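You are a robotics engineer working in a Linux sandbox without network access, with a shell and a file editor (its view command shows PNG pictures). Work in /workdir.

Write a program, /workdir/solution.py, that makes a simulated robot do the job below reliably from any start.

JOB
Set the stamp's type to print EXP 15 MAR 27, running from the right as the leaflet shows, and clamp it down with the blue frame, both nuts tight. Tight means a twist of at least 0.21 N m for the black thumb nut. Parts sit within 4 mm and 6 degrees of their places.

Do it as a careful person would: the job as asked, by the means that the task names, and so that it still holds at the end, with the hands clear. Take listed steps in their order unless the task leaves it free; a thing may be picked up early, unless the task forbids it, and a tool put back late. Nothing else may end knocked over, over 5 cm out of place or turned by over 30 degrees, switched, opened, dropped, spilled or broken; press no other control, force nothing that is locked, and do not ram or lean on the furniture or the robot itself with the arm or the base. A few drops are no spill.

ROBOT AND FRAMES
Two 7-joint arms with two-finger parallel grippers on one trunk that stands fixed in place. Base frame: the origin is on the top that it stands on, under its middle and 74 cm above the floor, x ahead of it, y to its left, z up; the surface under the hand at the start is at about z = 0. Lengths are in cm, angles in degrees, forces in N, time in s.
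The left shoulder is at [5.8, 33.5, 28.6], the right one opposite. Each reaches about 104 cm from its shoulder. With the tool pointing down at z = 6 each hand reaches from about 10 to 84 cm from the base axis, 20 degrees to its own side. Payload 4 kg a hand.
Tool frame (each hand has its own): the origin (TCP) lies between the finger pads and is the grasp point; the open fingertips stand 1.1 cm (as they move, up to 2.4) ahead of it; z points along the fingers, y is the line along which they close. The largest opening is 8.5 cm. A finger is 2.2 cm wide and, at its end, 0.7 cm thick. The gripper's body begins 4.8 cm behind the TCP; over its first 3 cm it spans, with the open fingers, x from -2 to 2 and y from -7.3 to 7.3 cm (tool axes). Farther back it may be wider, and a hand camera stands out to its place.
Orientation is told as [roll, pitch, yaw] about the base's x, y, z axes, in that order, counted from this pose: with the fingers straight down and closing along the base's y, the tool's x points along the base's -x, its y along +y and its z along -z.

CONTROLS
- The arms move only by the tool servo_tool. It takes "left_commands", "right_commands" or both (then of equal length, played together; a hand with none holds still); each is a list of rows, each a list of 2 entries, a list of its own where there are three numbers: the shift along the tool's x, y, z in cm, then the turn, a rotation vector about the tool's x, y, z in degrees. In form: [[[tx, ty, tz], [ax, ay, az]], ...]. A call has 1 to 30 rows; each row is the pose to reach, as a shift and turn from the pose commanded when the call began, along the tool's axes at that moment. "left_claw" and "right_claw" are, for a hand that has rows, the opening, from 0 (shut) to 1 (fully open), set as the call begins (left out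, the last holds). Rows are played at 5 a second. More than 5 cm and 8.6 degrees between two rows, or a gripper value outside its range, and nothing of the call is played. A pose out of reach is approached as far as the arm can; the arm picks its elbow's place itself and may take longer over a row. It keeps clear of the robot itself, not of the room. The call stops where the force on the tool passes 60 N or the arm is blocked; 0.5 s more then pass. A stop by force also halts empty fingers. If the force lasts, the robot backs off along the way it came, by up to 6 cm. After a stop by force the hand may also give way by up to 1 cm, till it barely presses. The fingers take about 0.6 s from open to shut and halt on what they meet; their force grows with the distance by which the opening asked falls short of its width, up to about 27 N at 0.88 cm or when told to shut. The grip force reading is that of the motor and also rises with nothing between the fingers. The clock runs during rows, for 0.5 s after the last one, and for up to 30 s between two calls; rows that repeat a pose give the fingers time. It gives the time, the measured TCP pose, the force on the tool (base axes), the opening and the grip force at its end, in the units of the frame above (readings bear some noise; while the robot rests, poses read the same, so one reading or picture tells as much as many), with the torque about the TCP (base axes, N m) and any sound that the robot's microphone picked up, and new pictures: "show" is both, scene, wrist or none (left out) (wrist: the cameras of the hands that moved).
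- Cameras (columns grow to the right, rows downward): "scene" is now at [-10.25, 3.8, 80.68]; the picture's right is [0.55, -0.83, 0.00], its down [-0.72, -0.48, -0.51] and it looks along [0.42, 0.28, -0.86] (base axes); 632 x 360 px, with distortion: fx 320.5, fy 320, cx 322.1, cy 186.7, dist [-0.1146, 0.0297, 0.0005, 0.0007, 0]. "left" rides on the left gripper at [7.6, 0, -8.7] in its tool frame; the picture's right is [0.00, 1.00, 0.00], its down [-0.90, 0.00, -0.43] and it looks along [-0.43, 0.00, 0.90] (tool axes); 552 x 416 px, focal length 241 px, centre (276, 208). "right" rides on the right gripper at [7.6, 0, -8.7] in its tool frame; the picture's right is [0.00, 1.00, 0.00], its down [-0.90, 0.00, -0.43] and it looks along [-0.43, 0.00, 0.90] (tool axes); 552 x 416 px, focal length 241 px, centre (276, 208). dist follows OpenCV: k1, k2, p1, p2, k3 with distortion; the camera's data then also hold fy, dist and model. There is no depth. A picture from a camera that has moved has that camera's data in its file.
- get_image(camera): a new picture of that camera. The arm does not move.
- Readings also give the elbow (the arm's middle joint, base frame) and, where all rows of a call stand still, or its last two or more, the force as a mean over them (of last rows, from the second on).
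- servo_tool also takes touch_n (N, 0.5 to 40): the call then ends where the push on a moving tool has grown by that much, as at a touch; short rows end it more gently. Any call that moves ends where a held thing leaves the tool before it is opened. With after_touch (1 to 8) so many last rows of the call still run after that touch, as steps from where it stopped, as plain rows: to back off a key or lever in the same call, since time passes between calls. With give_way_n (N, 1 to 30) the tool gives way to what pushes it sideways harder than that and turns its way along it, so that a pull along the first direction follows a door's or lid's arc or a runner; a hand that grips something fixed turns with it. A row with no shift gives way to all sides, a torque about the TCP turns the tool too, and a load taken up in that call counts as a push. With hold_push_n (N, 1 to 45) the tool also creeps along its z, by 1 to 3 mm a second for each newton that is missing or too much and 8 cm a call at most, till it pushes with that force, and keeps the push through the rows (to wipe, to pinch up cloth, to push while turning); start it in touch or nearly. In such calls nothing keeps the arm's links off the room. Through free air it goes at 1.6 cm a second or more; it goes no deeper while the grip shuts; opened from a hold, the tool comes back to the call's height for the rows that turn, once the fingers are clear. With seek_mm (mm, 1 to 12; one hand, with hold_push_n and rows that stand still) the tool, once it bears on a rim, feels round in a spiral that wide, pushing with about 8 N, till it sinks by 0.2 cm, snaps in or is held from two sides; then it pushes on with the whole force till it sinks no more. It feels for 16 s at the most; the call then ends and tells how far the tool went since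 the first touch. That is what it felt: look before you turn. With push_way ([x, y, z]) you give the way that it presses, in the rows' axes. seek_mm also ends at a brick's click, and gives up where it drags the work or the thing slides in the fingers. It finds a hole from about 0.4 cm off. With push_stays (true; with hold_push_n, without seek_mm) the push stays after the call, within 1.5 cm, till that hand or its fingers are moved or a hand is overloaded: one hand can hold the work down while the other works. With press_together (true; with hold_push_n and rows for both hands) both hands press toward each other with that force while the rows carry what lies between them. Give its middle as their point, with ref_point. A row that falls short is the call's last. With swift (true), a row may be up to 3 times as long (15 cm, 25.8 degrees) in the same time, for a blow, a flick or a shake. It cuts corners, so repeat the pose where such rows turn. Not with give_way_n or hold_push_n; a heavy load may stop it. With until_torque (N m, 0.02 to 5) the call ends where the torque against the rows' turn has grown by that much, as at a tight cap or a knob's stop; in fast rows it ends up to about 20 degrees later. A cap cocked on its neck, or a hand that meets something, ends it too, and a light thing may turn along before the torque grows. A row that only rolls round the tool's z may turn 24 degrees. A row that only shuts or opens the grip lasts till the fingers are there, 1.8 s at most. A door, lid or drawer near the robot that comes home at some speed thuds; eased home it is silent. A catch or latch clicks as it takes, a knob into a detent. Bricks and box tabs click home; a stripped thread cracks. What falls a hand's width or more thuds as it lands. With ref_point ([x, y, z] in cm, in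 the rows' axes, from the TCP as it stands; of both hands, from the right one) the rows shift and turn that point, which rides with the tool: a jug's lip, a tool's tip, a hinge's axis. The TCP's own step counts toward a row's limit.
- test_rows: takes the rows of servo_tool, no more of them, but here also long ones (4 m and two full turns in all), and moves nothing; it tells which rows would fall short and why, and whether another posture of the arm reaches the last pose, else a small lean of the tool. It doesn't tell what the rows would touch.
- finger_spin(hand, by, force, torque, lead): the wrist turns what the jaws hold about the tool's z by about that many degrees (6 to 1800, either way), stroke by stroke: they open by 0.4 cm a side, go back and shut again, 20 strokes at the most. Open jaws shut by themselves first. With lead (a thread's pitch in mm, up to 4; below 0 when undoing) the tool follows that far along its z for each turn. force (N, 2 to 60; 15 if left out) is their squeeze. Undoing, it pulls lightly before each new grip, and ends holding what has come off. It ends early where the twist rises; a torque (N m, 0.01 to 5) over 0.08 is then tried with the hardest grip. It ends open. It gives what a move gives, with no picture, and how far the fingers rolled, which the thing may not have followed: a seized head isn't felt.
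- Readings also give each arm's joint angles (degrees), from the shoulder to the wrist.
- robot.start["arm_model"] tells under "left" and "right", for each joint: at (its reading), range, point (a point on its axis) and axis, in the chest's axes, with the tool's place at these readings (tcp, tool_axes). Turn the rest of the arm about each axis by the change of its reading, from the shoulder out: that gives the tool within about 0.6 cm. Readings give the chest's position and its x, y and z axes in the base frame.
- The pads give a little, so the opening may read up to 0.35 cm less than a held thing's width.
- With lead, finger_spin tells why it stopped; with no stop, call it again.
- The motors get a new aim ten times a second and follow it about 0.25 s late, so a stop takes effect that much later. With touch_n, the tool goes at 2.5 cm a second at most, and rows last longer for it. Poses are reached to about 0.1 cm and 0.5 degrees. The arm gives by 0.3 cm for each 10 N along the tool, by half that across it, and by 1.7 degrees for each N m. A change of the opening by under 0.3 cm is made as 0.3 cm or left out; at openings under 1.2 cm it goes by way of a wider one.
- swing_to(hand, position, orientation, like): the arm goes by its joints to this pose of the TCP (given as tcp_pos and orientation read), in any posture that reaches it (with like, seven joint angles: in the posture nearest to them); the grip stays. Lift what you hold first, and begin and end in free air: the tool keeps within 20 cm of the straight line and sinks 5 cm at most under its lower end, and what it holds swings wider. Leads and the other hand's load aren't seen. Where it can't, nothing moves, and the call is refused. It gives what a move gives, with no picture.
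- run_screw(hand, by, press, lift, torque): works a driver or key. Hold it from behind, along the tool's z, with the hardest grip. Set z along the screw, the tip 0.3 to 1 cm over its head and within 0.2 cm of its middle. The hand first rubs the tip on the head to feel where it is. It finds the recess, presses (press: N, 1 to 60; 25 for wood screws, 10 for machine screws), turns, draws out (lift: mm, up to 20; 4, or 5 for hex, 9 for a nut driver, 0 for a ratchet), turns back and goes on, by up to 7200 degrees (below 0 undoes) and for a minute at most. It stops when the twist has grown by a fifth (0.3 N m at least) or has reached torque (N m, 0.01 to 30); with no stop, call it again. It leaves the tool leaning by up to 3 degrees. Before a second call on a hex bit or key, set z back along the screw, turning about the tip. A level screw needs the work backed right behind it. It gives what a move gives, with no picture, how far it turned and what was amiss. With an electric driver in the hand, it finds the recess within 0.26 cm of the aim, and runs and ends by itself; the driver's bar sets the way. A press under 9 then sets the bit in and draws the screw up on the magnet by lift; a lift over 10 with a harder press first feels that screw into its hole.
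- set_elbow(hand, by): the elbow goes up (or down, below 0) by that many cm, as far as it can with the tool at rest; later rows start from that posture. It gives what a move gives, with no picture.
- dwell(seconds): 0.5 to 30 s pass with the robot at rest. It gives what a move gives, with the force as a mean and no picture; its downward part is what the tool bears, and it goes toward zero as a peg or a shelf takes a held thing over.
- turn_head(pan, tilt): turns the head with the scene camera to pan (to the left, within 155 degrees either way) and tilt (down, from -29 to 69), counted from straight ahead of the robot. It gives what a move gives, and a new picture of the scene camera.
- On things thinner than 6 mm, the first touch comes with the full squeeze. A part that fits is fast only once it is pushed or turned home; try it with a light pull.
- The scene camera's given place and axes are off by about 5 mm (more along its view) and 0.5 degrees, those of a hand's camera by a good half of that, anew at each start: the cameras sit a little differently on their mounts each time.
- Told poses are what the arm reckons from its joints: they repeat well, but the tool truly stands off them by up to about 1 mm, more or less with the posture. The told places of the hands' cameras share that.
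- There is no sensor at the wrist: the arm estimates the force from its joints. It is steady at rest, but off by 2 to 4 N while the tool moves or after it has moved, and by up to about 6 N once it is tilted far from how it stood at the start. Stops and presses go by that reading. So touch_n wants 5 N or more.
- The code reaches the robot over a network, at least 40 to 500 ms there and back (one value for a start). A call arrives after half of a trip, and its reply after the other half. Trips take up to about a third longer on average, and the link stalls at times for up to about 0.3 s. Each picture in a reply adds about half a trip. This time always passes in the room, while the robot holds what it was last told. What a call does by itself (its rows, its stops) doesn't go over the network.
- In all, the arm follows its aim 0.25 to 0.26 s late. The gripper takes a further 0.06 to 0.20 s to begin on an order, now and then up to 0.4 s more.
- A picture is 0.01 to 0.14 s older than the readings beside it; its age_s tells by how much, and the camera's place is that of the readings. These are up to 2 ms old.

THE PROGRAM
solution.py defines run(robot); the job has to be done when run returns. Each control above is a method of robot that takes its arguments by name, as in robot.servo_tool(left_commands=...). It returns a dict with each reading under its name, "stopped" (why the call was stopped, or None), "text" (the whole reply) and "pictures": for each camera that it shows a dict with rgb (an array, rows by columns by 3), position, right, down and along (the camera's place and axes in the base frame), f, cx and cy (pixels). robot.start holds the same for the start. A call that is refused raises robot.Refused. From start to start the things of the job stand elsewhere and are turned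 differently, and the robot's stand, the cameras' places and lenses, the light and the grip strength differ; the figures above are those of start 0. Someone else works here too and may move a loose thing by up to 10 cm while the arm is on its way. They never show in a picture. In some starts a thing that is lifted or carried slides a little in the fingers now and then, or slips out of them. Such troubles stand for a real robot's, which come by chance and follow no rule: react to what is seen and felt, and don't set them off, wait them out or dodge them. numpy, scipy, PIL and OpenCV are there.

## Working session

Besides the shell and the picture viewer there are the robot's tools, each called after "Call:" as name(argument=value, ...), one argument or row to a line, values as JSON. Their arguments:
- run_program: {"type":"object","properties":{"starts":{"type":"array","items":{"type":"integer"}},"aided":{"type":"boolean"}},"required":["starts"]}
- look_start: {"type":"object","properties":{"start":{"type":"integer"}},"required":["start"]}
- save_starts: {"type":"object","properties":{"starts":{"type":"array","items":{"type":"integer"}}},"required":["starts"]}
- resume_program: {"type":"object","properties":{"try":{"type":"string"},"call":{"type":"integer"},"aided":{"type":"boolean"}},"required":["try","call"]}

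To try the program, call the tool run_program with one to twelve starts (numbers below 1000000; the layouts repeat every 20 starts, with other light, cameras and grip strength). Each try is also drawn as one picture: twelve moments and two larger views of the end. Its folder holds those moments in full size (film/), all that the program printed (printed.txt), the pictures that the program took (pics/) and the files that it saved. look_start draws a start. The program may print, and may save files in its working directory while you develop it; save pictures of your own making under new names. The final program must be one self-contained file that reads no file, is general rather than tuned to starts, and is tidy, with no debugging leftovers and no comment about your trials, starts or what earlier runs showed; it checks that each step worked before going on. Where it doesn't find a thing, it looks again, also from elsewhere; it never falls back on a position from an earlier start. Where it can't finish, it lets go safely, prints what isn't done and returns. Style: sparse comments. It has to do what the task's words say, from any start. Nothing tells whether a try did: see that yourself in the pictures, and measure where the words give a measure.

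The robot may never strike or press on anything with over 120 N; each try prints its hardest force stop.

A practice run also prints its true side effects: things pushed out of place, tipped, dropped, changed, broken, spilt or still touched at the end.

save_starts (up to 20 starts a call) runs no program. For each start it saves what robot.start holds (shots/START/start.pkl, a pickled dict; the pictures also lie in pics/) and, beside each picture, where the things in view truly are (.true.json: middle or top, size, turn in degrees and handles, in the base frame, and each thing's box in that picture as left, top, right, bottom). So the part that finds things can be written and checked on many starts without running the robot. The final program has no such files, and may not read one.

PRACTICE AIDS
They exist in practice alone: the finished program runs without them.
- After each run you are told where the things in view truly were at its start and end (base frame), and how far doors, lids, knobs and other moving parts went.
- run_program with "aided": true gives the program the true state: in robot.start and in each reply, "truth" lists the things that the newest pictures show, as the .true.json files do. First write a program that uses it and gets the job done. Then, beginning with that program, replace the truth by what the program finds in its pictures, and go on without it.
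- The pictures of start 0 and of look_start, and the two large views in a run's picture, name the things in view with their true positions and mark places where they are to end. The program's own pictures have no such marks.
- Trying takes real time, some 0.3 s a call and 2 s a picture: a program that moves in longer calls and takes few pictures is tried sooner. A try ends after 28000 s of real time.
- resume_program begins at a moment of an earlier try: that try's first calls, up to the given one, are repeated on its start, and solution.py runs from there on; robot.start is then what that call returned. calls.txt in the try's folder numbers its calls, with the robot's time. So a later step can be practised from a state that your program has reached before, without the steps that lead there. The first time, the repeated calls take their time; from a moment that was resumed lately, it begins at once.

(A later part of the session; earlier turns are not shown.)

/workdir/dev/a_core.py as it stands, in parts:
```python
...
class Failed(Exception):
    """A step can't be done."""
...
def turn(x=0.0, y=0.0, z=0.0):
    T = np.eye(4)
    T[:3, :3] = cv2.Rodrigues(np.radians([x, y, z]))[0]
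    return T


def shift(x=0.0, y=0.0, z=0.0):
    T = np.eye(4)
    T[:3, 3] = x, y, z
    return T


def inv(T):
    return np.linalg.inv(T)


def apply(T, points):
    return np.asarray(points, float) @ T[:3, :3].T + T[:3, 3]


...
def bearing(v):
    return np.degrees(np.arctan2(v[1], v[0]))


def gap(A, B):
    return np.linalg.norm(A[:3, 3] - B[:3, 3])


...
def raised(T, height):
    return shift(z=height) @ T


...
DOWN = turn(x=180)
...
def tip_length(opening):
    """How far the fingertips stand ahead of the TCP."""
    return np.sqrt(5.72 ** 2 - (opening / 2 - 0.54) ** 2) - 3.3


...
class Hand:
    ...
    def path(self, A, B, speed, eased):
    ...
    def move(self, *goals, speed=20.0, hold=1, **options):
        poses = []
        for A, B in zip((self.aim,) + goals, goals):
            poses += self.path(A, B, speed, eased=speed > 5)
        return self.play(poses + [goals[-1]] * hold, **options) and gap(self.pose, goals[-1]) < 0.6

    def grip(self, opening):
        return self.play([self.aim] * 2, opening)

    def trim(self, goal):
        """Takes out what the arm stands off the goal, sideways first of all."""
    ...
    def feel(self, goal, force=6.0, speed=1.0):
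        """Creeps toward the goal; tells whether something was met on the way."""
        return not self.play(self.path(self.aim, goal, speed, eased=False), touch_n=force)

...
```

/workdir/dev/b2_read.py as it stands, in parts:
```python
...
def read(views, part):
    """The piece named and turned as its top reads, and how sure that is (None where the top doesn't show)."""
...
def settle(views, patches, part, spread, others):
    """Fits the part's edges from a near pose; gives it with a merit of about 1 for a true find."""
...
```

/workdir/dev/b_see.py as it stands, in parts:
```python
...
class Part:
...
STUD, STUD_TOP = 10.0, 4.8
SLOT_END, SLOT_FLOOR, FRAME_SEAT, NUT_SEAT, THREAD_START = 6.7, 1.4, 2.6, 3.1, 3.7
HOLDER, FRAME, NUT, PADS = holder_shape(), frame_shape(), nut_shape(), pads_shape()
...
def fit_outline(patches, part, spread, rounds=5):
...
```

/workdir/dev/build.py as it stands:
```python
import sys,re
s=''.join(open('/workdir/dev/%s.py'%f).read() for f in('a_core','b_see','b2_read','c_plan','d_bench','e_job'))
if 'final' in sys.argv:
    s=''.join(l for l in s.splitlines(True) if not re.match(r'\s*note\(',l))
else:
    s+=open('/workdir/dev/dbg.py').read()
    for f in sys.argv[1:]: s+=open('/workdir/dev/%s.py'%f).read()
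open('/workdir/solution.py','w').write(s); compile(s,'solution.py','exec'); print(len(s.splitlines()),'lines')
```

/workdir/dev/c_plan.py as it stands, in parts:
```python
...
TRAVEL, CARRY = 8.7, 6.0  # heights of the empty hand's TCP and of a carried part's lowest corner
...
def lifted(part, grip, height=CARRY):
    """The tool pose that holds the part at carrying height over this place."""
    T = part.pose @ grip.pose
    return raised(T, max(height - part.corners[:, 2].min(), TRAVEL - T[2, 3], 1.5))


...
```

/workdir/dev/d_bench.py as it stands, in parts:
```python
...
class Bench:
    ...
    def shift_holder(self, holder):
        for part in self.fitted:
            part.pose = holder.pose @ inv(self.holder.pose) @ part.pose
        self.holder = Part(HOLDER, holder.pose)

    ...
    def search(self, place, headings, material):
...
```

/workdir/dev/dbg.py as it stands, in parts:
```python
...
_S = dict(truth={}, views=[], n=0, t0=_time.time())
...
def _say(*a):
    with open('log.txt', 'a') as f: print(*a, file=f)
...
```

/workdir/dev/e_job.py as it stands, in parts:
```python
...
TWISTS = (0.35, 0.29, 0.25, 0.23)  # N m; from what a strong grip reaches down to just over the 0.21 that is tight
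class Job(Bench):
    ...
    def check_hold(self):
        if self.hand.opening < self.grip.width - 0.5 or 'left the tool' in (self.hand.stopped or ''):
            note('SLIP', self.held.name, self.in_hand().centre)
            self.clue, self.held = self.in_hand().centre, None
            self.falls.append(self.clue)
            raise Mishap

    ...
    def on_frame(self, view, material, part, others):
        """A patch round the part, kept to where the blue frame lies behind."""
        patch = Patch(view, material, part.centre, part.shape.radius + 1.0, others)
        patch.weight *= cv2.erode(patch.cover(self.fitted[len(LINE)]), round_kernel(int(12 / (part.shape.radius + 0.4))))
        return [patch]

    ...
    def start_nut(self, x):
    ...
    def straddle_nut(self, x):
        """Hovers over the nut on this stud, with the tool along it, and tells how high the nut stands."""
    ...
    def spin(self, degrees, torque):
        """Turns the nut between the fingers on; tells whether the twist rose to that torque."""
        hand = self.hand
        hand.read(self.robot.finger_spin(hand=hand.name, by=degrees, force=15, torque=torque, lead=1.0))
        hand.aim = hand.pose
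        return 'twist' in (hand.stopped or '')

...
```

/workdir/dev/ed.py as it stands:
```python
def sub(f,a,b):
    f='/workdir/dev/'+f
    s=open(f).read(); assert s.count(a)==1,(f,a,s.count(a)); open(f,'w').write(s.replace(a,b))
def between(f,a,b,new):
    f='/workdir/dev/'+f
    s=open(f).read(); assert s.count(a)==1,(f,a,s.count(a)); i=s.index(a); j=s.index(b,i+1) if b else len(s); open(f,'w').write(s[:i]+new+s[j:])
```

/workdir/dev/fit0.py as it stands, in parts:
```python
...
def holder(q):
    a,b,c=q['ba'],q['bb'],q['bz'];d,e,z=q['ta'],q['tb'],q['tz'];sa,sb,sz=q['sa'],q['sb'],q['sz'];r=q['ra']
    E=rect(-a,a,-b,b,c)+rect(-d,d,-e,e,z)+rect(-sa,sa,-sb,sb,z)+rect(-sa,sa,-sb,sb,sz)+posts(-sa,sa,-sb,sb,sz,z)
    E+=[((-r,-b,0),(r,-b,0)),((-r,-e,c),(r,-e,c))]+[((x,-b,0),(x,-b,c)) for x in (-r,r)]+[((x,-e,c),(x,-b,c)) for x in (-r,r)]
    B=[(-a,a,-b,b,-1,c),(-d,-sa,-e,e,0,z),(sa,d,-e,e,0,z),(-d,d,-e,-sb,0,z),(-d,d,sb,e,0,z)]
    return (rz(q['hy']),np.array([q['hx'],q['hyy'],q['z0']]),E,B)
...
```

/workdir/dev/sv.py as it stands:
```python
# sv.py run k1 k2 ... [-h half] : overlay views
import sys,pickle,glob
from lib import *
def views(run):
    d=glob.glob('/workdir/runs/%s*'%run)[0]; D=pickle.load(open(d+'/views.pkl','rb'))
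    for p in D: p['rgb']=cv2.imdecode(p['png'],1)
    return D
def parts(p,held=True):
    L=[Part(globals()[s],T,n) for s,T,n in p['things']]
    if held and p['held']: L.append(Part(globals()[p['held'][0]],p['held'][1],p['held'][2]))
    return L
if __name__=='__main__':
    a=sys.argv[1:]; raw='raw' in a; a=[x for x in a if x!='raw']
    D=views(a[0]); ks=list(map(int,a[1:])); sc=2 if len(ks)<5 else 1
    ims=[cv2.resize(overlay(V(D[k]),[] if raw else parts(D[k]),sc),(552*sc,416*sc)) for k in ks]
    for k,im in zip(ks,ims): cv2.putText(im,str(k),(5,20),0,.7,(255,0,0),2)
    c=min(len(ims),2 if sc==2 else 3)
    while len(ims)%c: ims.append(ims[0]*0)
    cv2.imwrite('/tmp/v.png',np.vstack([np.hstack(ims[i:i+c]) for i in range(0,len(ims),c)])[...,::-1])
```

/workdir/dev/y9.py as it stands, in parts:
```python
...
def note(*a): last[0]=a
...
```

```bash
cd /workdir/dev; python - <<'E'
from ed import *
between('e_job.py',"        nut = Part(NUT, self.holder.pose @ shift(x, 0, THREAD_START))\n        patches","        note('nut height'",'''        nuts = [Part(NUT, self.holder.pose @ shift(x, 0, z)) for z in (THREAD_START, NUT_SEAT, STUD_TOP - 0.2)]
        patches = self.on_frame(view, 'black', nuts[0], [])
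        nuts += [fit_outline(patches, nut, (0.2, 0.2, 0.01, 0.01, 0.01, 0.01)) for nut in nuts[:2]]
        nut, merit = max((settle([view], patches, nut, (0.1, 0.1, 0.4, 0.01, 0.01, 0.01), others) for nut in nuts), key=lambda fit: fit[1])
''')
E
python y9.py 019 020 022
```

```text
019_start15 3.7:-0.01/1.07
019_start18 3.7:+0.04/1.13 3.7:-0.09/1.12 3.1:+0.06/1.07 3.7:-0.20/1.13 3.7:-0.13/1.13 3.1:+0.01/1.10
/019_start2 3.7:+0.00/1.11 3.7:-0.10/1.15 3.1:+0.05/1.11 3.7:+0.09/1.11 3.7:-0.05/1.14 3.1:+0.08/1.10
/019_start3 3.7:+0.02/1.12 3.7:-0.01/1.13 3.1:-0.01/1.08 3.7:-0.30/1.14 3.7:-0.35/1.13 3.1:-0.15/1.07
/019_start4 3.7:-0.02/1.12 3.7:+0.03/1.14 3.1:+0.05/1.07 3.7:-0.07/1.13 3.7:+0.07/1.13 3.1:+0.06/1.05
/019_start5 3.7:-0.08/1.08 3.7:-0.04/1.10 3.1:+0.09/1.04 3.7:-0.05/1.10 3.7:-0.08/1.07 3.1:-0.04/1.02
/019_start6 3.7:-0.25/1.11 3.7:-0.07/1.12 3.1:-0.05/1.06 3.7:-0.40/1.12 3.7:-0.38/1.13 3.1:-0.26/1.04
/019_start7 3.7:-0.02/1.09 3.7:-0.13/1.13 3.1:-0.02/1.09 3.7:-0.00/1.14 3.7:+0.07/1.13 3.1:+0.09/1.09
020_start10 3.7:-0.01/1.10 3.7:-0.20/1.11 3.1:+0.25/1.06 3.7:+0.09/1.12 3.7:+0.07/1.12 3.1:+0.04/1.04
020_start11 3.7:-0.12/1.11 3.7:-0.14/1.13 3.1:+0.03/1.09 3.7:-0.29/1.12 3.7:-0.13/1.13 3.1:-0.05/1.08
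020_start12 3.7:-0.11/1.14 3.7:-0.03/1.13 3.1:+0.03/1.09 3.7:-0.18/1.13 3.7:-0.21/1.14 3.1:-0.01/1.09
020_start13 3.7:-0.11/1.12 3.7:+0.04/1.13 3.1:+0.06/1.08 3.7:+0.06/1.12 3.7:+0.00/1.03 3.1:+0.09/1.01
020_start14 3.7:-0.03/1.12 3.7:-0.02/1.12 3.1:+0.22/1.06 3.7:-0.28/1.14 3.7:-0.24/1.11 3.1:-0.06/1.07
020_start15 3.7:-0.23/1.12 3.7:-0.05/1.11 3.1:-0.03/1.09 3.1:+0.12/1.08 3.1:+0.07/1.08 3.1:-0.04/1.08 3.1:+0.11/1.09
/020_start8 3.7:+0.10/1.06 3.7:+0.07/1.08 3.1:+0.11/1.03 3.7:-0.08/1.11 3.7:-0.28/1.11 3.1:-0.08/1.04
/020_start9 3.7:-0.25/1.07 3.7:-0.23/1.10 3.1:-0.01/1.06 3.7:-0.38/1.14 3.7:-0.16/1.10 3.1:+0.32/1.03 3.1:+0.06/1.06
022_start40 3.7:-0.25/1.14 3.7:-0.03/1.13 3.1:+0.18/1.08 3.7:+0.07/1.10 3.7:+0.08/1.12 3.1:+0.04/1.06
022_start41 3.7:+0.06/1.11 3.7:-0.00/1.13 3.1:-0.03/1.09 3.7:-0.21/1.15 3.7:-0.02/1.14 3.1:+0.01/1.08
022_start44 3.7:-0.12/1.12 3.7:+0.05/1.11 3.1:+0.32/1.07 3.7:-0.06/1.12 3.7:-0.00/1.11 3.1:+0.00/1.06
022_start45 3.7:-0.03/1.11 3.7:-0.08/1.11 3.1:-0.06/1.08 3.7:-0.09/1.09 3.7:-0.05/1.11 3.7:-0.22/1.11 3.7:+0.09/1.09 3.1:-0.09/1.06
022_start55 3.7:-0.04/1.11 3.7:-0.23/1.10 3.1:-0.08/1.08 3.7:+0.02/1.12 3.7:+0.02/1.12 3.1:+0.03/1.08
022_start56 3.1:-0.01/1.07 3.7:-0.16/1.04 3.7:-0.03/1.04 3.1:+0.05/1.02
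022_start57 3.7:-0.05/1.08 3.7:-0.10/1.11 3.1:+0.03/1.06 3.7:-0.08/1.12 3.7:+0.15/1.10 3.1:+0.16/1.07
022_start59 3.7:+0.06/1.11 3.7:-0.19/1.12 3.1:-0.00/1.06 3.7:-0.19/1.13 3.7:-0.21/1.13 3.1:+0.14/1.09
[-0.041  1.098] [0.132 0.031] [-0.402  1.007] [0.323 1.145]
```

```bash
cd /workdir/dev; python - <<'E'
from ed import *
between('e_job.py',"        nut, merit = max((settle([view], patches, nut, (0.1, 0.1","        note('nut height'",'''        fits = [settle([view], patches, nut, (0.08, 0.08, 0.4, 0.01, 0.01, 0.01), others) for nut in nuts]
        nut, merit = max(fits, key=lambda fit: fit[1] - 0.2 * np.linalg.norm((fit[0].centre - nuts[0].centre)[:2]))
''')
E
python y9.py 019 020 022
```

```text
019_start15 3.7:+0.02/1.08
019_start18 3.7:+0.02/1.13 3.7:+0.04/1.12 3.1:+0.05/1.07 3.7:-0.06/1.11 3.7:-0.00/1.12 3.1:-0.02/1.10
/019_start2 3.7:-0.03/1.11 3.7:-0.01/1.14 3.1:+0.02/1.11 3.7:-0.14/1.12 3.7:+0.09/1.13 3.1:+0.06/1.10
/019_start3 3.7:-0.02/1.12 3.7:-0.01/1.13 3.1:-0.02/1.08 3.7:-0.15/1.13 3.7:-0.20/1.13 3.1:-0.11/1.07
/019_start4 3.7:-0.03/1.12 3.7:+0.14/1.14 3.1:+0.03/1.07 3.7:+0.05/1.13 3.7:+0.05/1.13 3.1:+0.04/1.06
/019_start5 3.7:-0.09/1.08 3.7:+0.04/1.09 3.1:+0.13/1.04 3.7:+0.05/1.09 3.7:-0.08/1.07 3.1:-0.05/1.02
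/019_start6 3.7:-0.13/1.10 3.7:-0.11/1.12 3.1:-0.07/1.07 3.7:-0.11/1.11 3.7:-0.20/1.12 3.1:-0.13/1.04
/019_start7 3.7:-0.05/1.09 3.7:-0.04/1.12 3.1:-0.04/1.09 3.7:+0.22/1.13 3.7:+0.16/1.11 3.1:+0.16/1.09
020_start10 3.7:+0.00/1.10 3.7:-0.00/1.11 3.1:+0.01/1.06 3.7:+0.07/1.12 3.7:+0.05/1.12 3.1:+0.25/1.04
020_start11 3.7:+0.07/1.10 3.7:+0.01/1.11 3.1:+0.04/1.09 3.7:-0.13/1.11 3.7:-0.13/1.13 3.1:-0.06/1.08
020_start12 3.7:-0.02/1.14 3.7:-0.04/1.13 3.1:+0.00/1.09 3.7:-0.03/1.12 3.7:-0.08/1.13 3.1:+0.02/1.09
020_start13 3.7:+0.08/1.12 3.7:+0.03/1.13 3.1:+0.05/1.08 3.7:-0.01/1.12 3.7:-0.01/1.03 3.1:+0.01/1.00
020_start14 3.7:-0.03/1.12 3.7:-0.00/1.12 3.1:+0.01/1.06 3.7:-0.12/1.13 3.7:+0.02/1.10 3.1:+0.19/1.07
020_start15 3.7:+0.03/1.12 3.7:-0.06/1.11 3.1:-0.06/1.09 3.1:-0.07/1.08 3.1:-0.06/1.07 3.1:-0.06/1.08 3.1:-0.01/1.08
/020_start8 3.7:+0.06/1.06 3.7:+0.11/1.08 3.1:+0.09/1.04 3.7:-0.04/1.11 3.7:-0.06/1.10 3.1:+0.15/1.05
/020_start9 3.7:+0.03/1.07 3.7:-0.01/1.10 3.1:+0.03/1.06 3.7:-0.24/1.12 3.7:-0.05/1.09 3.1:+0.32/1.03 3.1:+0.16/1.05
022_start40 3.7:-0.11/1.14 3.7:-0.01/1.13 3.1:+0.09/1.08 3.7:+0.06/1.10 3.7:+0.04/1.12 3.1:+0.04/1.06
022_start41 3.7:+0.04/1.11 3.7:-0.01/1.13 3.1:-0.02/1.09 3.7:+0.00/1.13 3.7:+0.08/1.13 3.1:+0.21/1.07
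022_start44 3.7:+0.01/1.12 3.7:+0.02/1.11 3.1:+0.09/1.07 3.7:-0.06/1.12 3.7:-0.01/1.11 3.1:-0.01/1.06
022_start45 3.7:-0.04/1.11 3.7:-0.04/1.11 3.1:-0.00/1.08 3.7:+0.08/1.09 3.7:+0.09/1.11 3.7:-0.08/1.11 3.7:+0.10/1.09 3.1:-0.06/1.06
022_start55 3.7:+0.03/1.11 3.7:-0.06/1.10 3.1:-0.03/1.08 3.7:+0.04/1.12 3.7:+0.05/1.12 3.1:+0.06/1.08
022_start56 3.1:-0.02/1.07 3.7:-0.03/1.04 3.7:-0.03/1.04 3.1:+0.04/1.02
022_start57 3.7:-0.04/1.08 3.7:-0.12/1.11 3.1:+0.02/1.06 3.7:+0.18/1.12 3.7:+0.22/1.10 3.1:+0.23/1.07
022_start59 3.7:+0.05/1.11 3.7:-0.01/1.11 3.1:-0.03/1.07 3.7:+0.07/1.12 3.7:+0.05/1.12 3.1:+0.19/1.09
[0.01  1.095] [0.091 0.03 ] [-0.239  1.002] [0.324 1.143]
```

```bash
cd /workdir/dev; python - <<'E'
from ed import *
between('e_job.py',"    def tighten(self, x):","    def restore_spares",'''    def run_down(self, x, height):
        """Spins the straddled nut down its thread and twists it; tells whether the twist rose enough."""
        hand = self.hand
        for _ in range(4):
            at = shift(*apply(self.holder.pose, [x, 0, max(height, NUT_SEAT + 0.15) + 0.4 + tip_length(2.75)]))
            at = at @ turn(z=bearing(hand.pose[:3, 0])) @ DOWN
            if hand.feel(at, force=10, speed=2.5) and gap(hand.pose, at) > 0.5:
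                return False
            hand.trim(at)
            if self.spin(1800, 0.2):
                self.spin(60, TWISTS[0])
                return any(self.spin(60, torque) for torque in TWISTS)
            if hand.stopped:
                return False
            height -= 0.22
        return False

    def tighten(self, x):
        twisted = False
        for _ in range(6):
            height = self.straddle_nut(x)
            if height is None:
                self.clue, twisted = self.fitted.pop().centre, False
                self.start_nut(x)
            elif twisted and height < NUT_SEAT + 0.4:
                return
            else:
                twisted = self.run_down(x, min(height, THREAD_START))
                self.hand.move(raised(self.hand.aim, TRAVEL + 0.5 - self.hand.aim[2, 3]), speed=8)
        raise Failed("the nut doesn't come down tight")

''')
E
cat > f_faults.py <<'E'


import os as _os, re as _re
_F = eval(open('/workdir/dev/faults.txt').read()) if _os.path.exists('/workdir/dev/faults.txt') else {}
E
cat > mkf.py <<'E'
import sys
src='''

import os as _os, re as _re
_F = %s
def _faults():
    if 'faults' not in _S:
        key = tuple(round(v) for v in _S['job'].robot.start['left_tcp_pos'][:2]) + tuple(round(v) for v in _S['job'].robot.start['right_tcp_pos'][:2])
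        _say('cwd', _os.getcwd(), key)
        m = _re.search(r'start(\\d+)', _os.getcwd())
        _S['faults'] = list(_F.get(int(m[1]) if m else -1, _F.get('any', [])))
        print('faults', _S['faults'])
    return _S['faults']
def _pop(name, kinds):
    for f in _faults():
        if f[0] == name and f[1] in kinds:
            _faults().remove(f); note('FAULT', str(f)); return f
def _fool(self, f):
    c = self.holder.pose[:3, 3]
    self.shift_holder(Part(HOLDER, shift(f[2], f[3]) @ shift(*c) @ turn(z=f[4]) @ shift(*-c) @ self.holder.pose))
_bo = Job.bring_over
def _bring(self, goal, aside=(0, 0)):
    f = _pop(self.held.name, ('drop', 'fool'))
    if f and f[1] == 'drop':
        T = lifted(self.held.at(goal @ shift(*f[3])), self.grip)
        T = self.hand.between(self.hand.aim, T, [f[2]])[0]
        self.hand.move(raised(T @ turn(*f[4]), 0.02 * np.linalg.norm(f[4])))
        self.hand.grip(self.grip.width + 2); self.hand.grip(0)
        self.check_hold()
    elif f:
        local = inv(self.holder.pose) @ goal
        _fool(self, f); goal = self.holder.pose @ local
    return _bo(self, goal, aside)
Job.bring_over = _bring
_ti = Job.tighten
def _tighten(self, x):
    f = _pop('tighten', ('fool',))
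    if f: _fool(self, f)
    _ti(self, x)
    if x < 0 and _pop('again', ('tighten',)): _ti(self, -x)
Job.tighten = _tighten
'''%open('/workdir/dev/faults.txt').read().strip()
open('/workdir/dev/f_faults.py','w').write(src)
E
cat > faults.txt <<'E'
{61:[('frame','drop',0.1,(0,0),(0,0,0)),('nut','drop',0.5,(0,0),(0,0,0)),('again','tighten')],
 62:[('frame','drop',0.6,(0,0),(0,0,0)),('nut','drop',1.0,(1.5,0),(0,0,0)),('again','tighten')],
 63:[('frame','drop',0.93,(0,0),(0,0,0)),('nut','drop',0.5,(0,0),(0,35,0))],
 66:[('EXP','drop',0.92,(0,0),(0,0,0)),('1','drop',1.0,(0,0),(0,0,0)),('MAR','fool',4,-5,15)],
 67:[('frame','fool',-4,4,-12),('nut','fool',5,3,10),('tighten','fool',-3,-6,8)],
 68:[('5','drop',1.0,(2.5,0),(0,0,0)),('7','drop',1.0,(0,1.2),(0,0,0)),('nut','drop',0.1,(0,0),(0,40,0))],
 69:[('blank','drop',1.0,(0,0.6),(0,10,0)),('2','drop',1.0,(0,3),(0,0,0)),('frame','drop',1.0,(0.5,0.4),(0,0,0))],
 70:[('MAR','drop',1.0,(-0.5,0.5),(0,0,20)),('nut','drop',0.8,(0,0),(25,0,0)),('nut','drop',1.0,(0,0),(0,0,0))]}
E
python mkf.py; python build.py f_faults
```

```text
1819 lines
```

Call:
run_program(
  starts=[61,62,63,66,67,68,69,70],
  aided=true,
)

```text
start 61: the program ran to its end; ended at 920 s after 343 calls; force stops 0; side effects: none; picture: runs/023_start61/film.png
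truly, at the start (base frame, cm): type holder middle [25.0, -4.2, 2.4], turned -90.0 degrees; expiry type middle [35.2, 23.0, 2.0], turned -90.0 degrees; blank type middle [23.6, 23.1, 1.8], turned -90.0 degrees; one type middle [29.4, 20.6, 2.0], turned -90.0 degrees; five type middle [23.6, 28.6, 2.0], turned -90.0 degrees; march type middle [35.2, 16.6, 2.0], turned -90.0 degrees; two type middle [29.4, 15.8, 2.0], turned -90.0 degrees; seven type middle [29.4, 30.2, 2.0], turned -90.0 degrees; clamp frame middle [27.4, -26.7, 2.1], turned 1.0 degrees; black thumb nut middle [23.0, -33.5, 1.3], turned -179.0 degrees; black thumb nut middle [32.0, -33.3, 1.3], turned -179.0 degrees; date stamp leaflet middle [57.9, -9.1, 13.3], turned -91.0 degrees; clamp tray middle [27.4, -29.2, 0.9], turned -89.0 degrees; april type middle [35.2, 29.4, 2.0], turned -90.0 degrees; four type middle [29.4, 25.4, 2.0], turned -90.0 degrees; type tray middle [29.4, 23.0, 0.6], turned -90.0 degrees
truly, at the end (base frame, cm): type holder middle [24.9, -4.2, 2.4], turned -90.0 degrees; expiry type middle [24.9, -9.2, 2.8], turned -90.0 degrees; blank type middle [24.9, -6.9, 2.6], turned 90.0 degrees; one type middle [24.9, -5.6, 2.8], turned -90.0 degrees; march type middle [24.9, -2.0, 2.8], turned -90.0 degrees; two type middle [24.9, 0.3, 2.8], turned -90.0 degrees; seven type middle [24.9, 1.6, 2.8], turned -90.0 degrees; clamp frame middle [24.9, -4.3, 2.8], turned -90.0 degrees; black thumb nut middle [24.9, -14.2, 3.8], turned 175.0 degrees; black thumb nut middle [24.9, 5.8, 3.8], turned -179.0 degrees
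faults [('frame', 'drop', 0.1, (0, 0), (0, 0, 0)), ('nut', 'drop', 0.5, (0, 0), (0, 0, 0)), ('again', 'tighten')]
Done: the type is set for EXP 15 MAR 27 and clamped, both nuts tight.

start 62: the program ran to its end; ended at 520 s after 416 calls; force stops 0; side effects: none; picture: runs/023_start62/film.png
truly, at the start (base frame, cm): type holder middle [25.0, 5.8, 2.4], turned -90.0 degrees; expiry type middle [34.1, 32.3, 2.0], turned -91.0 degrees; blank type middle [22.5, 32.5, 1.8], turned -91.0 degrees; one type middle [28.3, 30.0, 2.0], turned -91.0 degrees; five type middle [22.6, 38.0, 2.0], turned -91.0 degrees; march type middle [34.0, 25.9, 2.0], turned -91.0 degrees; two type middle [28.2, 25.2, 2.0], turned -91.0 degrees; seven type middle [28.5, 39.6, 2.0], turned -91.0 degrees; clamp frame middle [24.7, -15.8, 2.1], turned 0.0 degrees; black thumb nut middle [20.2, -22.5, 1.3], turned 180.0 degrees; black thumb nut middle [29.2, -22.5, 1.3], turned 180.0 degrees; date stamp leaflet middle [53.8, 12.6, 13.3], turned -100.0 degrees; april type middle [34.2, 38.7, 2.0], turned -91.0 degrees; clamp tray middle [24.7, -18.3, 0.9], turned -90.0 degrees; four type middle [28.4, 34.8, 2.0], turned -91.0 degrees; type tray middle [28.3, 32.4, 0.6], turned -91.0 degrees
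truly, at the end (base frame, cm): type holder middle [25.0, 5.8, 2.4], turned -90.0 degrees; expiry type middle [25.0, 0.8, 2.8], turned -90.0 degrees; blank type middle [25.0, 3.1, 2.6], turned -90.0 degrees; one type middle [25.0, 4.4, 2.8], turned -90.0 degrees; five type middle [25.0, 5.7, 2.8], turned -90.0 degrees; march type middle [25.0, 8.0, 2.8], turned -90.0 degrees; two type middle [25.0, 10.3, 2.8], turned -90.0 degrees; seven type middle [25.0, 11.6, 2.8], turned -90.0 degrees; clamp frame middle [21.3, 4.9, 1.6], turned -90.0 degrees; black thumb nut middle [20.2, -22.5, 1.3], turned 180.0 degrees; black thumb nut middle [29.2, -22.5, 1.3], turned 180.0 degrees
faults [('frame', 'drop', 0.6, (0, 0), (0, 0, 0)), ('nut', 'drop', 1.0, (1.5, 0), (0, 0, 0)), ('again', 'tighten')]
Stopped at laying the frame on: it went wrong too often. Not done: laying the frame on, putting the right nut on, tightening the right nut, putting the left nut on, tightening the left nut, checking the stamp, tidying the spare type.

start 63: the program ran to its end; ended at 484 s after 368 calls; force stops 0; side effects: none; picture: runs/023_start63/film.png
truly, at the start (base frame, cm): type holder middle [25.0, 5.8, 2.4], turned -90.0 degrees; expiry type middle [32.8, 31.3, 2.0], turned -90.0 degrees; blank type middle [21.2, 31.3, 1.8], turned -90.0 degrees; one type middle [27.0, 28.9, 2.0], turned -90.0 degrees; five type middle [21.2, 36.8, 2.0], turned -90.0 degrees; march type middle [32.8, 24.9, 2.0], turned -90.0 degrees; two type middle [27.0, 24.1, 2.0], turned -90.0 degrees; seven type middle [27.0, 38.5, 2.0], turned -90.0 degrees; clamp frame middle [21.8, -15.1, 2.1], turned 7.0 degrees; black thumb nut middle [18.2, -22.3, 1.3], turned -173.0 degrees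; black thumb nut middle [27.1, -21.2, 1.3], turned -173.0 degrees; date stamp leaflet middle [51.0, 1.7, 13.3], turned -90.0 degrees; april type middle [32.8, 37.7, 2.0], turned -90.0 degrees; clamp tray middle [22.1, -17.6, 0.9], turned -83.0 degrees; eight type middle [21.2, 25.8, 2.0], turned -90.0 degrees; four type middle [27.0, 33.7, 2.0], turned -90.0 degrees
truly, at the end (base frame, cm): type holder middle [25.0, 5.8, 2.4], turned -90.0 degrees; expiry type middle [25.0, 0.8, 2.8], turned -90.0 degrees; blank type middle [25.0, 3.1, 2.6], turned -90.0 degrees; one type middle [25.0, 4.4, 2.8], turned -90.0 degrees; five type middle [25.0, 5.7, 2.8], turned -90.0 degrees; march type middle [25.0, 8.0, 2.8], turned -90.0 degrees; two type middle [25.0, 10.3, 2.8], turned -90.0 degrees; seven type middle [25.0, 11.6, 2.8], turned -90.0 degrees; clamp frame middle [21.3, 4.0, 1.5], turned -90.0 degrees; black thumb nut middle [18.2, -22.3, 1.3], turned -173.0 degrees; black thumb nut middle [27.1, -21.2, 1.3], turned -173.0 degrees
faults [('frame', 'drop', 0.93, (0, 0), (0, 0, 0)), ('nut', 'drop', 0.5, (0, 0), (0, 35, 0))]
Stopped at laying the frame on: it went wrong too often. Not done: laying the frame on, putting the right nut on, tightening the right nut, putting the left nut on, tightening the left nut, checking the stamp, tidying the spare type.

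start 66: the program ran to its end; ended at 994 s after 403 calls; force stops 0; side effects: none; picture: runs/023_start66/film.png
truly, at the start (base frame, cm): type holder middle [25.0, 5.8, 2.4], turned -90.0 degrees; expiry type middle [36.6, 31.9, 2.0], turned -93.0 degrees; blank type middle [25.0, 32.5, 1.8], turned -93.0 degrees; one type middle [30.7, 29.8, 2.0], turned -93.0 degrees; five type middle [25.3, 38.0, 2.0], turned -93.0 degrees; march type middle [36.3, 25.5, 2.0], turned -93.0 degrees; two type middle [30.4, 25.0, 2.0], turned -93.0 degrees; seven type middle [31.1, 39.4, 2.0], turned -93.0 degrees; clamp frame middle [24.5, -15.8, 2.1], turned 4.0 degrees; black thumb nut middle [20.5, -22.8, 1.3], turned -176.0 degrees; black thumb nut middle [29.5, -22.2, 1.3], turned -176.0 degrees; date stamp leaflet middle [55.6, -2.4, 13.3], turned -83.0 degrees; april type middle [36.9, 38.3, 2.0], turned -93.0 degrees; four type middle [30.9, 34.6, 2.0], turned -93.0 degrees; clamp tray middle [24.7, -18.3, 0.9], turned -86.0 degrees; type tray middle [30.8, 32.2, 0.6], turned -93.0 degrees
truly, at the end (base frame, cm): type holder middle [25.0, 5.8, 2.4], turned -90.0 degrees; expiry type middle [25.0, 0.8, 2.8], turned -90.0 degrees; blank type middle [25.0, 3.1, 2.6], turned -90.0 degrees; one type middle [25.0, 4.4, 2.8], turned -90.0 degrees; five type middle [25.0, 5.7, 2.8], turned -90.0 degrees; march type middle [25.0, 8.0, 2.8], turned -90.0 degrees; two type middle [25.0, 10.3, 2.8], turned -90.0 degrees; seven type middle [25.0, 11.6, 2.8], turned -90.0 degrees; clamp frame middle [25.0, 5.8, 2.9], turned -90.0 degrees; black thumb nut middle [25.0, -4.2, 3.8], turned 167.0 degrees; black thumb nut middle [25.0, 15.8, 3.8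], turned -156.0 degrees
faults [('EXP', 'drop', 0.92, (0, 0), (0, 0, 0)), ('1', 'drop', 1.0, (0, 0), (0, 0, 0)), ('MAR', 'fool', 4, -5, 15)]
Done: the type is set for EXP 15 MAR 27 and clamped, both nuts tight.

start 67: the program ran to its end; ended at 944 s after 338 calls; force stops 0; side effects: none; picture: runs/023_start67/film.png
truly, at the start (base frame, cm): type holder middle [25.0, 5.8, 2.4], turned -90.0 degrees; expiry type middle [35.3, 32.6, 2.0], turned -88.0 degrees; blank type middle [23.7, 32.2, 1.8], turned -88.0 degrees; one type middle [29.6, 30.0, 2.0], turned -88.0 degrees; five type middle [23.4, 37.7, 2.0], turned -88.0 degrees; march type middle [35.5, 26.2, 2.0], turned -88.0 degrees; two type middle [29.8, 25.2, 2.0], turned -88.0 degrees; seven type middle [29.2, 39.6, 2.0], turned -88.0 degrees; clamp frame middle [22.2, -16.5, 2.1], turned -2.0 degrees; black thumb nut middle [17.4, -23.1, 1.3], turned 178.0 degrees; black thumb nut middle [26.4, -23.4, 1.3], turned 178.0 degrees; date stamp leaflet middle [56.6, 13.4, 13.3], turned -86.0 degrees; april type middle [35.0, 39.0, 2.0], turned -88.0 degrees; four type middle [29.4, 34.8, 2.0], turned -88.0 degrees; clamp tray middle [22.1, -19.0, 0.9], turned -92.0 degrees; type tray middle [29.5, 32.4, 0.6], turned -88.0 degrees
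truly, at the end (base frame, cm): type holder middle [25.0, 5.8, 2.4], turned -90.0 degrees; expiry type middle [25.0, 0.8, 2.8], turned -90.0 degrees; blank type middle [25.0, 3.1, 2.6], turned -90.0 degrees; one type middle [24.9, 4.4, 2.8], turned -90.0 degrees; five type middle [24.9, 5.7, 2.8], turned -90.0 degrees; march type middle [24.9, 8.0, 2.8], turned -90.0 degrees; two type middle [24.9, 10.3, 2.8], turned -90.0 degrees; seven type middle [24.9, 11.6, 2.8], turned -90.0 degrees; clamp frame middle [24.9, 5.7, 2.8], turned -90.0 degrees; black thumb nut middle [25.0, -4.2, 3.8], turned -5.0 degrees; black thumb nut middle [24.9, 15.8, 3.8], turned 158.0 degrees
faults [('frame', 'fool', -4, 4, -12), ('nut', 'fool', 5, 3, 10), ('tighten', 'fool', -3, -6, 8)]
Done: the type is set for EXP 15 MAR 27 and clamped, both nuts tight.

start 68: the program ran to its end; ended at 631 s after 448 calls; force stops 0; side effects: none; picture: runs/023_start68/film.png
truly, at the start (base frame, cm): type holder middle [25.0, -4.2, 2.4], turned -90.0 degrees; expiry type middle [32.8, 21.3, 2.0], turned -90.0 degrees; blank type middle [21.2, 21.3, 1.8], turned -90.0 degrees; one type middle [27.0, 18.9, 2.0], turned -90.0 degrees; five type middle [21.2, 26.8, 2.0], turned -90.0 degrees; march type middle [32.8, 14.9, 2.0], turned -90.0 degrees; two type middle [27.0, 14.1, 2.0], turned -90.0 degrees; seven type middle [27.0, 28.5, 2.0], turned -90.0 degrees; clamp frame middle [28.0, -26.3, 2.1], turned 5.0 degrees; black thumb nut middle [24.1, -33.4, 1.3], turned -175.0 degrees; black thumb nut middle [33.1, -32.6, 1.3], turned -175.0 degrees; april type middle [32.8, 27.7, 2.0], turned -90.0 degrees; date stamp leaflet middle [56.9, 0.5, 13.3], turned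 -90.0 degrees; four type middle [27.0, 23.7, 2.0], turned -90.0 degrees; type tray middle [27.0, 21.3, 0.6], turned -90.0 degrees; clamp tray middle [28.2, -28.8, 0.9], turned -85.0 degrees
truly, at the end (base frame, cm): type holder middle [25.0, -4.2, 2.4], turned -90.0 degrees; expiry type middle [25.0, -9.2, 2.8], turned -90.0 degrees; one type middle [25.0, -5.6, 2.8], turned -90.0 degrees; five type middle [24.9, -7.9, 4.8], turned -76.0 degrees; march type middle [32.8, 14.9, 2.0], turned -90.0 degrees; two type middle [27.0, 14.1, 2.0], turned -90.0 degrees; seven type middle [27.0, 28.5, 2.0], turned -90.0 degrees; clamp frame middle [28.0, -26.3, 2.1], turned 5.0 degrees; black thumb nut middle [24.1, -33.4, 1.3], turned -175.0 degrees; black thumb nut middle [33.1, -32.6, 1.3], turned -175.0 degrees
faults [('5', 'drop', 1.0, (2.5, 0), (0, 0, 0)), ('7', 'drop', 1.0, (0, 1.2), (0, 0, 0)), ('nut', 'drop', 0.1, (0, 0), (0, 40, 0))]
Stopped at setting the type: it isn't to be found. Not done: setting the type, laying the frame on, putting the right nut on, tightening the right nut, putting the left nut on, tightening the left nut, checking the stamp, tidying the spare type.

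start 69: the program ran to its end; ended at 1123 s after 481 calls; force stops 0; side effects: none; picture: runs/023_start69/film.png
truly, at the start (base frame, cm): type holder middle [25.0, -4.2, 2.4], turned -90.0 degrees; expiry type middle [35.1, 23.7, 2.0], turned -81.0 degrees; blank type middle [23.7, 21.8, 1.8], turned -81.0 degrees; one type middle [29.8, 20.4, 2.0], turned -81.0 degrees; five type middle [22.8, 27.2, 2.0], turned -81.0 degrees; march type middle [36.2, 17.4, 2.0], turned -81.0 degrees; two type middle [30.6, 15.7, 2.0], turned -81.0 degrees; seven type middle [28.2, 29.9, 2.0], turned -81.0 degrees; clamp frame middle [27.8, -25.6, 2.1], turned -1.0 degrees; black thumb nut middle [23.2, -32.2, 1.3], turned 179.0 degrees; black thumb nut middle [32.2, -32.3, 1.3], turned 179.0 degrees; date stamp leaflet middle [57.1, 1.2, 13.3], turned -87.0 degrees; clamp tray middle [27.8, -28.1, 0.9], turned -91.0 degrees; april type middle [34.1, 30.0, 2.0], turned -81.0 degrees; four type middle [29.0, 25.1, 2.0], turned -81.0 degrees; type tray middle [29.4, 22.8, 0.6], turned -81.0 degrees
truly, at the end (base frame, cm): type holder middle [24.9, -4.2, 2.4], turned -90.0 degrees; expiry type middle [24.9, -9.2, 2.8], turned -90.0 degrees; blank type middle [25.0, -6.9, 2.6], turned -90.0 degrees; one type middle [25.0, -5.6, 2.8], turned -90.0 degrees; five type middle [24.9, -4.3, 2.8], turned -90.0 degrees; march type middle [24.9, -2.0, 2.8], turned -90.0 degrees; two type middle [24.9, 0.3, 2.8], turned -90.0 degrees; seven type middle [24.9, 1.6, 2.8], turned -90.0 degrees; clamp frame middle [25.0, -4.2, 2.8], turned -90.0 degrees; black thumb nut middle [24.9, -14.2, 3.8], turned 167.0 degrees; black thumb nut middle [24.9, 5.8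, 3.8], turned -155.0 degrees
faults [('blank', 'drop', 1.0, (0, 0.6), (0, 10, 0)), ('2', 'drop', 1.0, (0, 3), (0, 0, 0)), ('frame', 'drop', 1.0, (0.5, 0.4), (0, 0, 0))]
Done: the type is set for EXP 15 MAR 27 and clamped, both nuts tight.

start 70: the program ran to its end; ended at 1237 s after 822 calls; force stops 0; side effects: none; picture: runs/023_start70/film.png
truly, at the start (base frame, cm): type holder middle [25.0, -4.2, 2.4], turned -90.0 degrees; expiry type middle [32.8, 21.3, 2.0], turned -90.0 degrees; blank type middle [21.2, 21.3, 1.8], turned -90.0 degrees; one type middle [27.0, 18.9, 2.0], turned -90.0 degrees; five type middle [21.2, 26.8, 2.0], turned -90.0 degrees; march type middle [32.8, 14.9, 2.0], turned -90.0 degrees; two type middle [27.0, 14.1, 2.0], turned -90.0 degrees; seven type middle [27.0, 28.5, 2.0], turned -90.0 degrees; clamp frame middle [27.2, -25.5, 2.1], turned 4.0 degrees; black thumb nut middle [23.1, -32.5, 1.3], turned -176.0 degrees; black thumb nut middle [32.1, -31.9, 1.3], turned -176.0 degrees; date stamp leaflet middle [56.4, 3.0, 13.3], turned -85.0 degrees; april type middle [32.8, 27.7, 2.0], turned -90.0 degrees; clamp tray middle [27.4, -28.0, 0.9], turned -86.0 degrees; four type middle [27.0, 23.7, 2.0], turned -90.0 degrees; type tray middle [27.0, 21.3, 0.6], turned -90.0 degrees
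truly, at the end (base frame, cm): type holder middle [24.9, -4.2, 2.4], turned -91.0 degrees; expiry type middle [24.9, -9.2, 2.8], turned -91.0 degrees; five type middle [24.9, -4.3, 2.8], turned -91.0 degrees; march type middle [24.9, -2.0, 2.8], turned -91.0 degrees; seven type middle [25.0, 1.6, 2.8], turned -91.0 degrees; clamp frame middle [24.9, -4.2, 2.9], turned -90.0 degrees; black thumb nut middle [24.5, -18.7, 0.7], turned 153.0 degrees; black thumb nut middle [24.8, -14.2, 3.8], turned 134.0 degrees
faults [('MAR', 'drop', 1.0, (-0.5, 0.5), (0, 0, 20)), ('nut', 'drop', 0.8, (0, 0), (25, 0, 0)), ('nut', 'drop', 1.0, (0, 0), (0, 0, 0))]
Stopped at putting the left nut on: it went wrong too often. Not done: putting the left nut on, tightening the left nut, checking the stamp, tidying the spare type.
```

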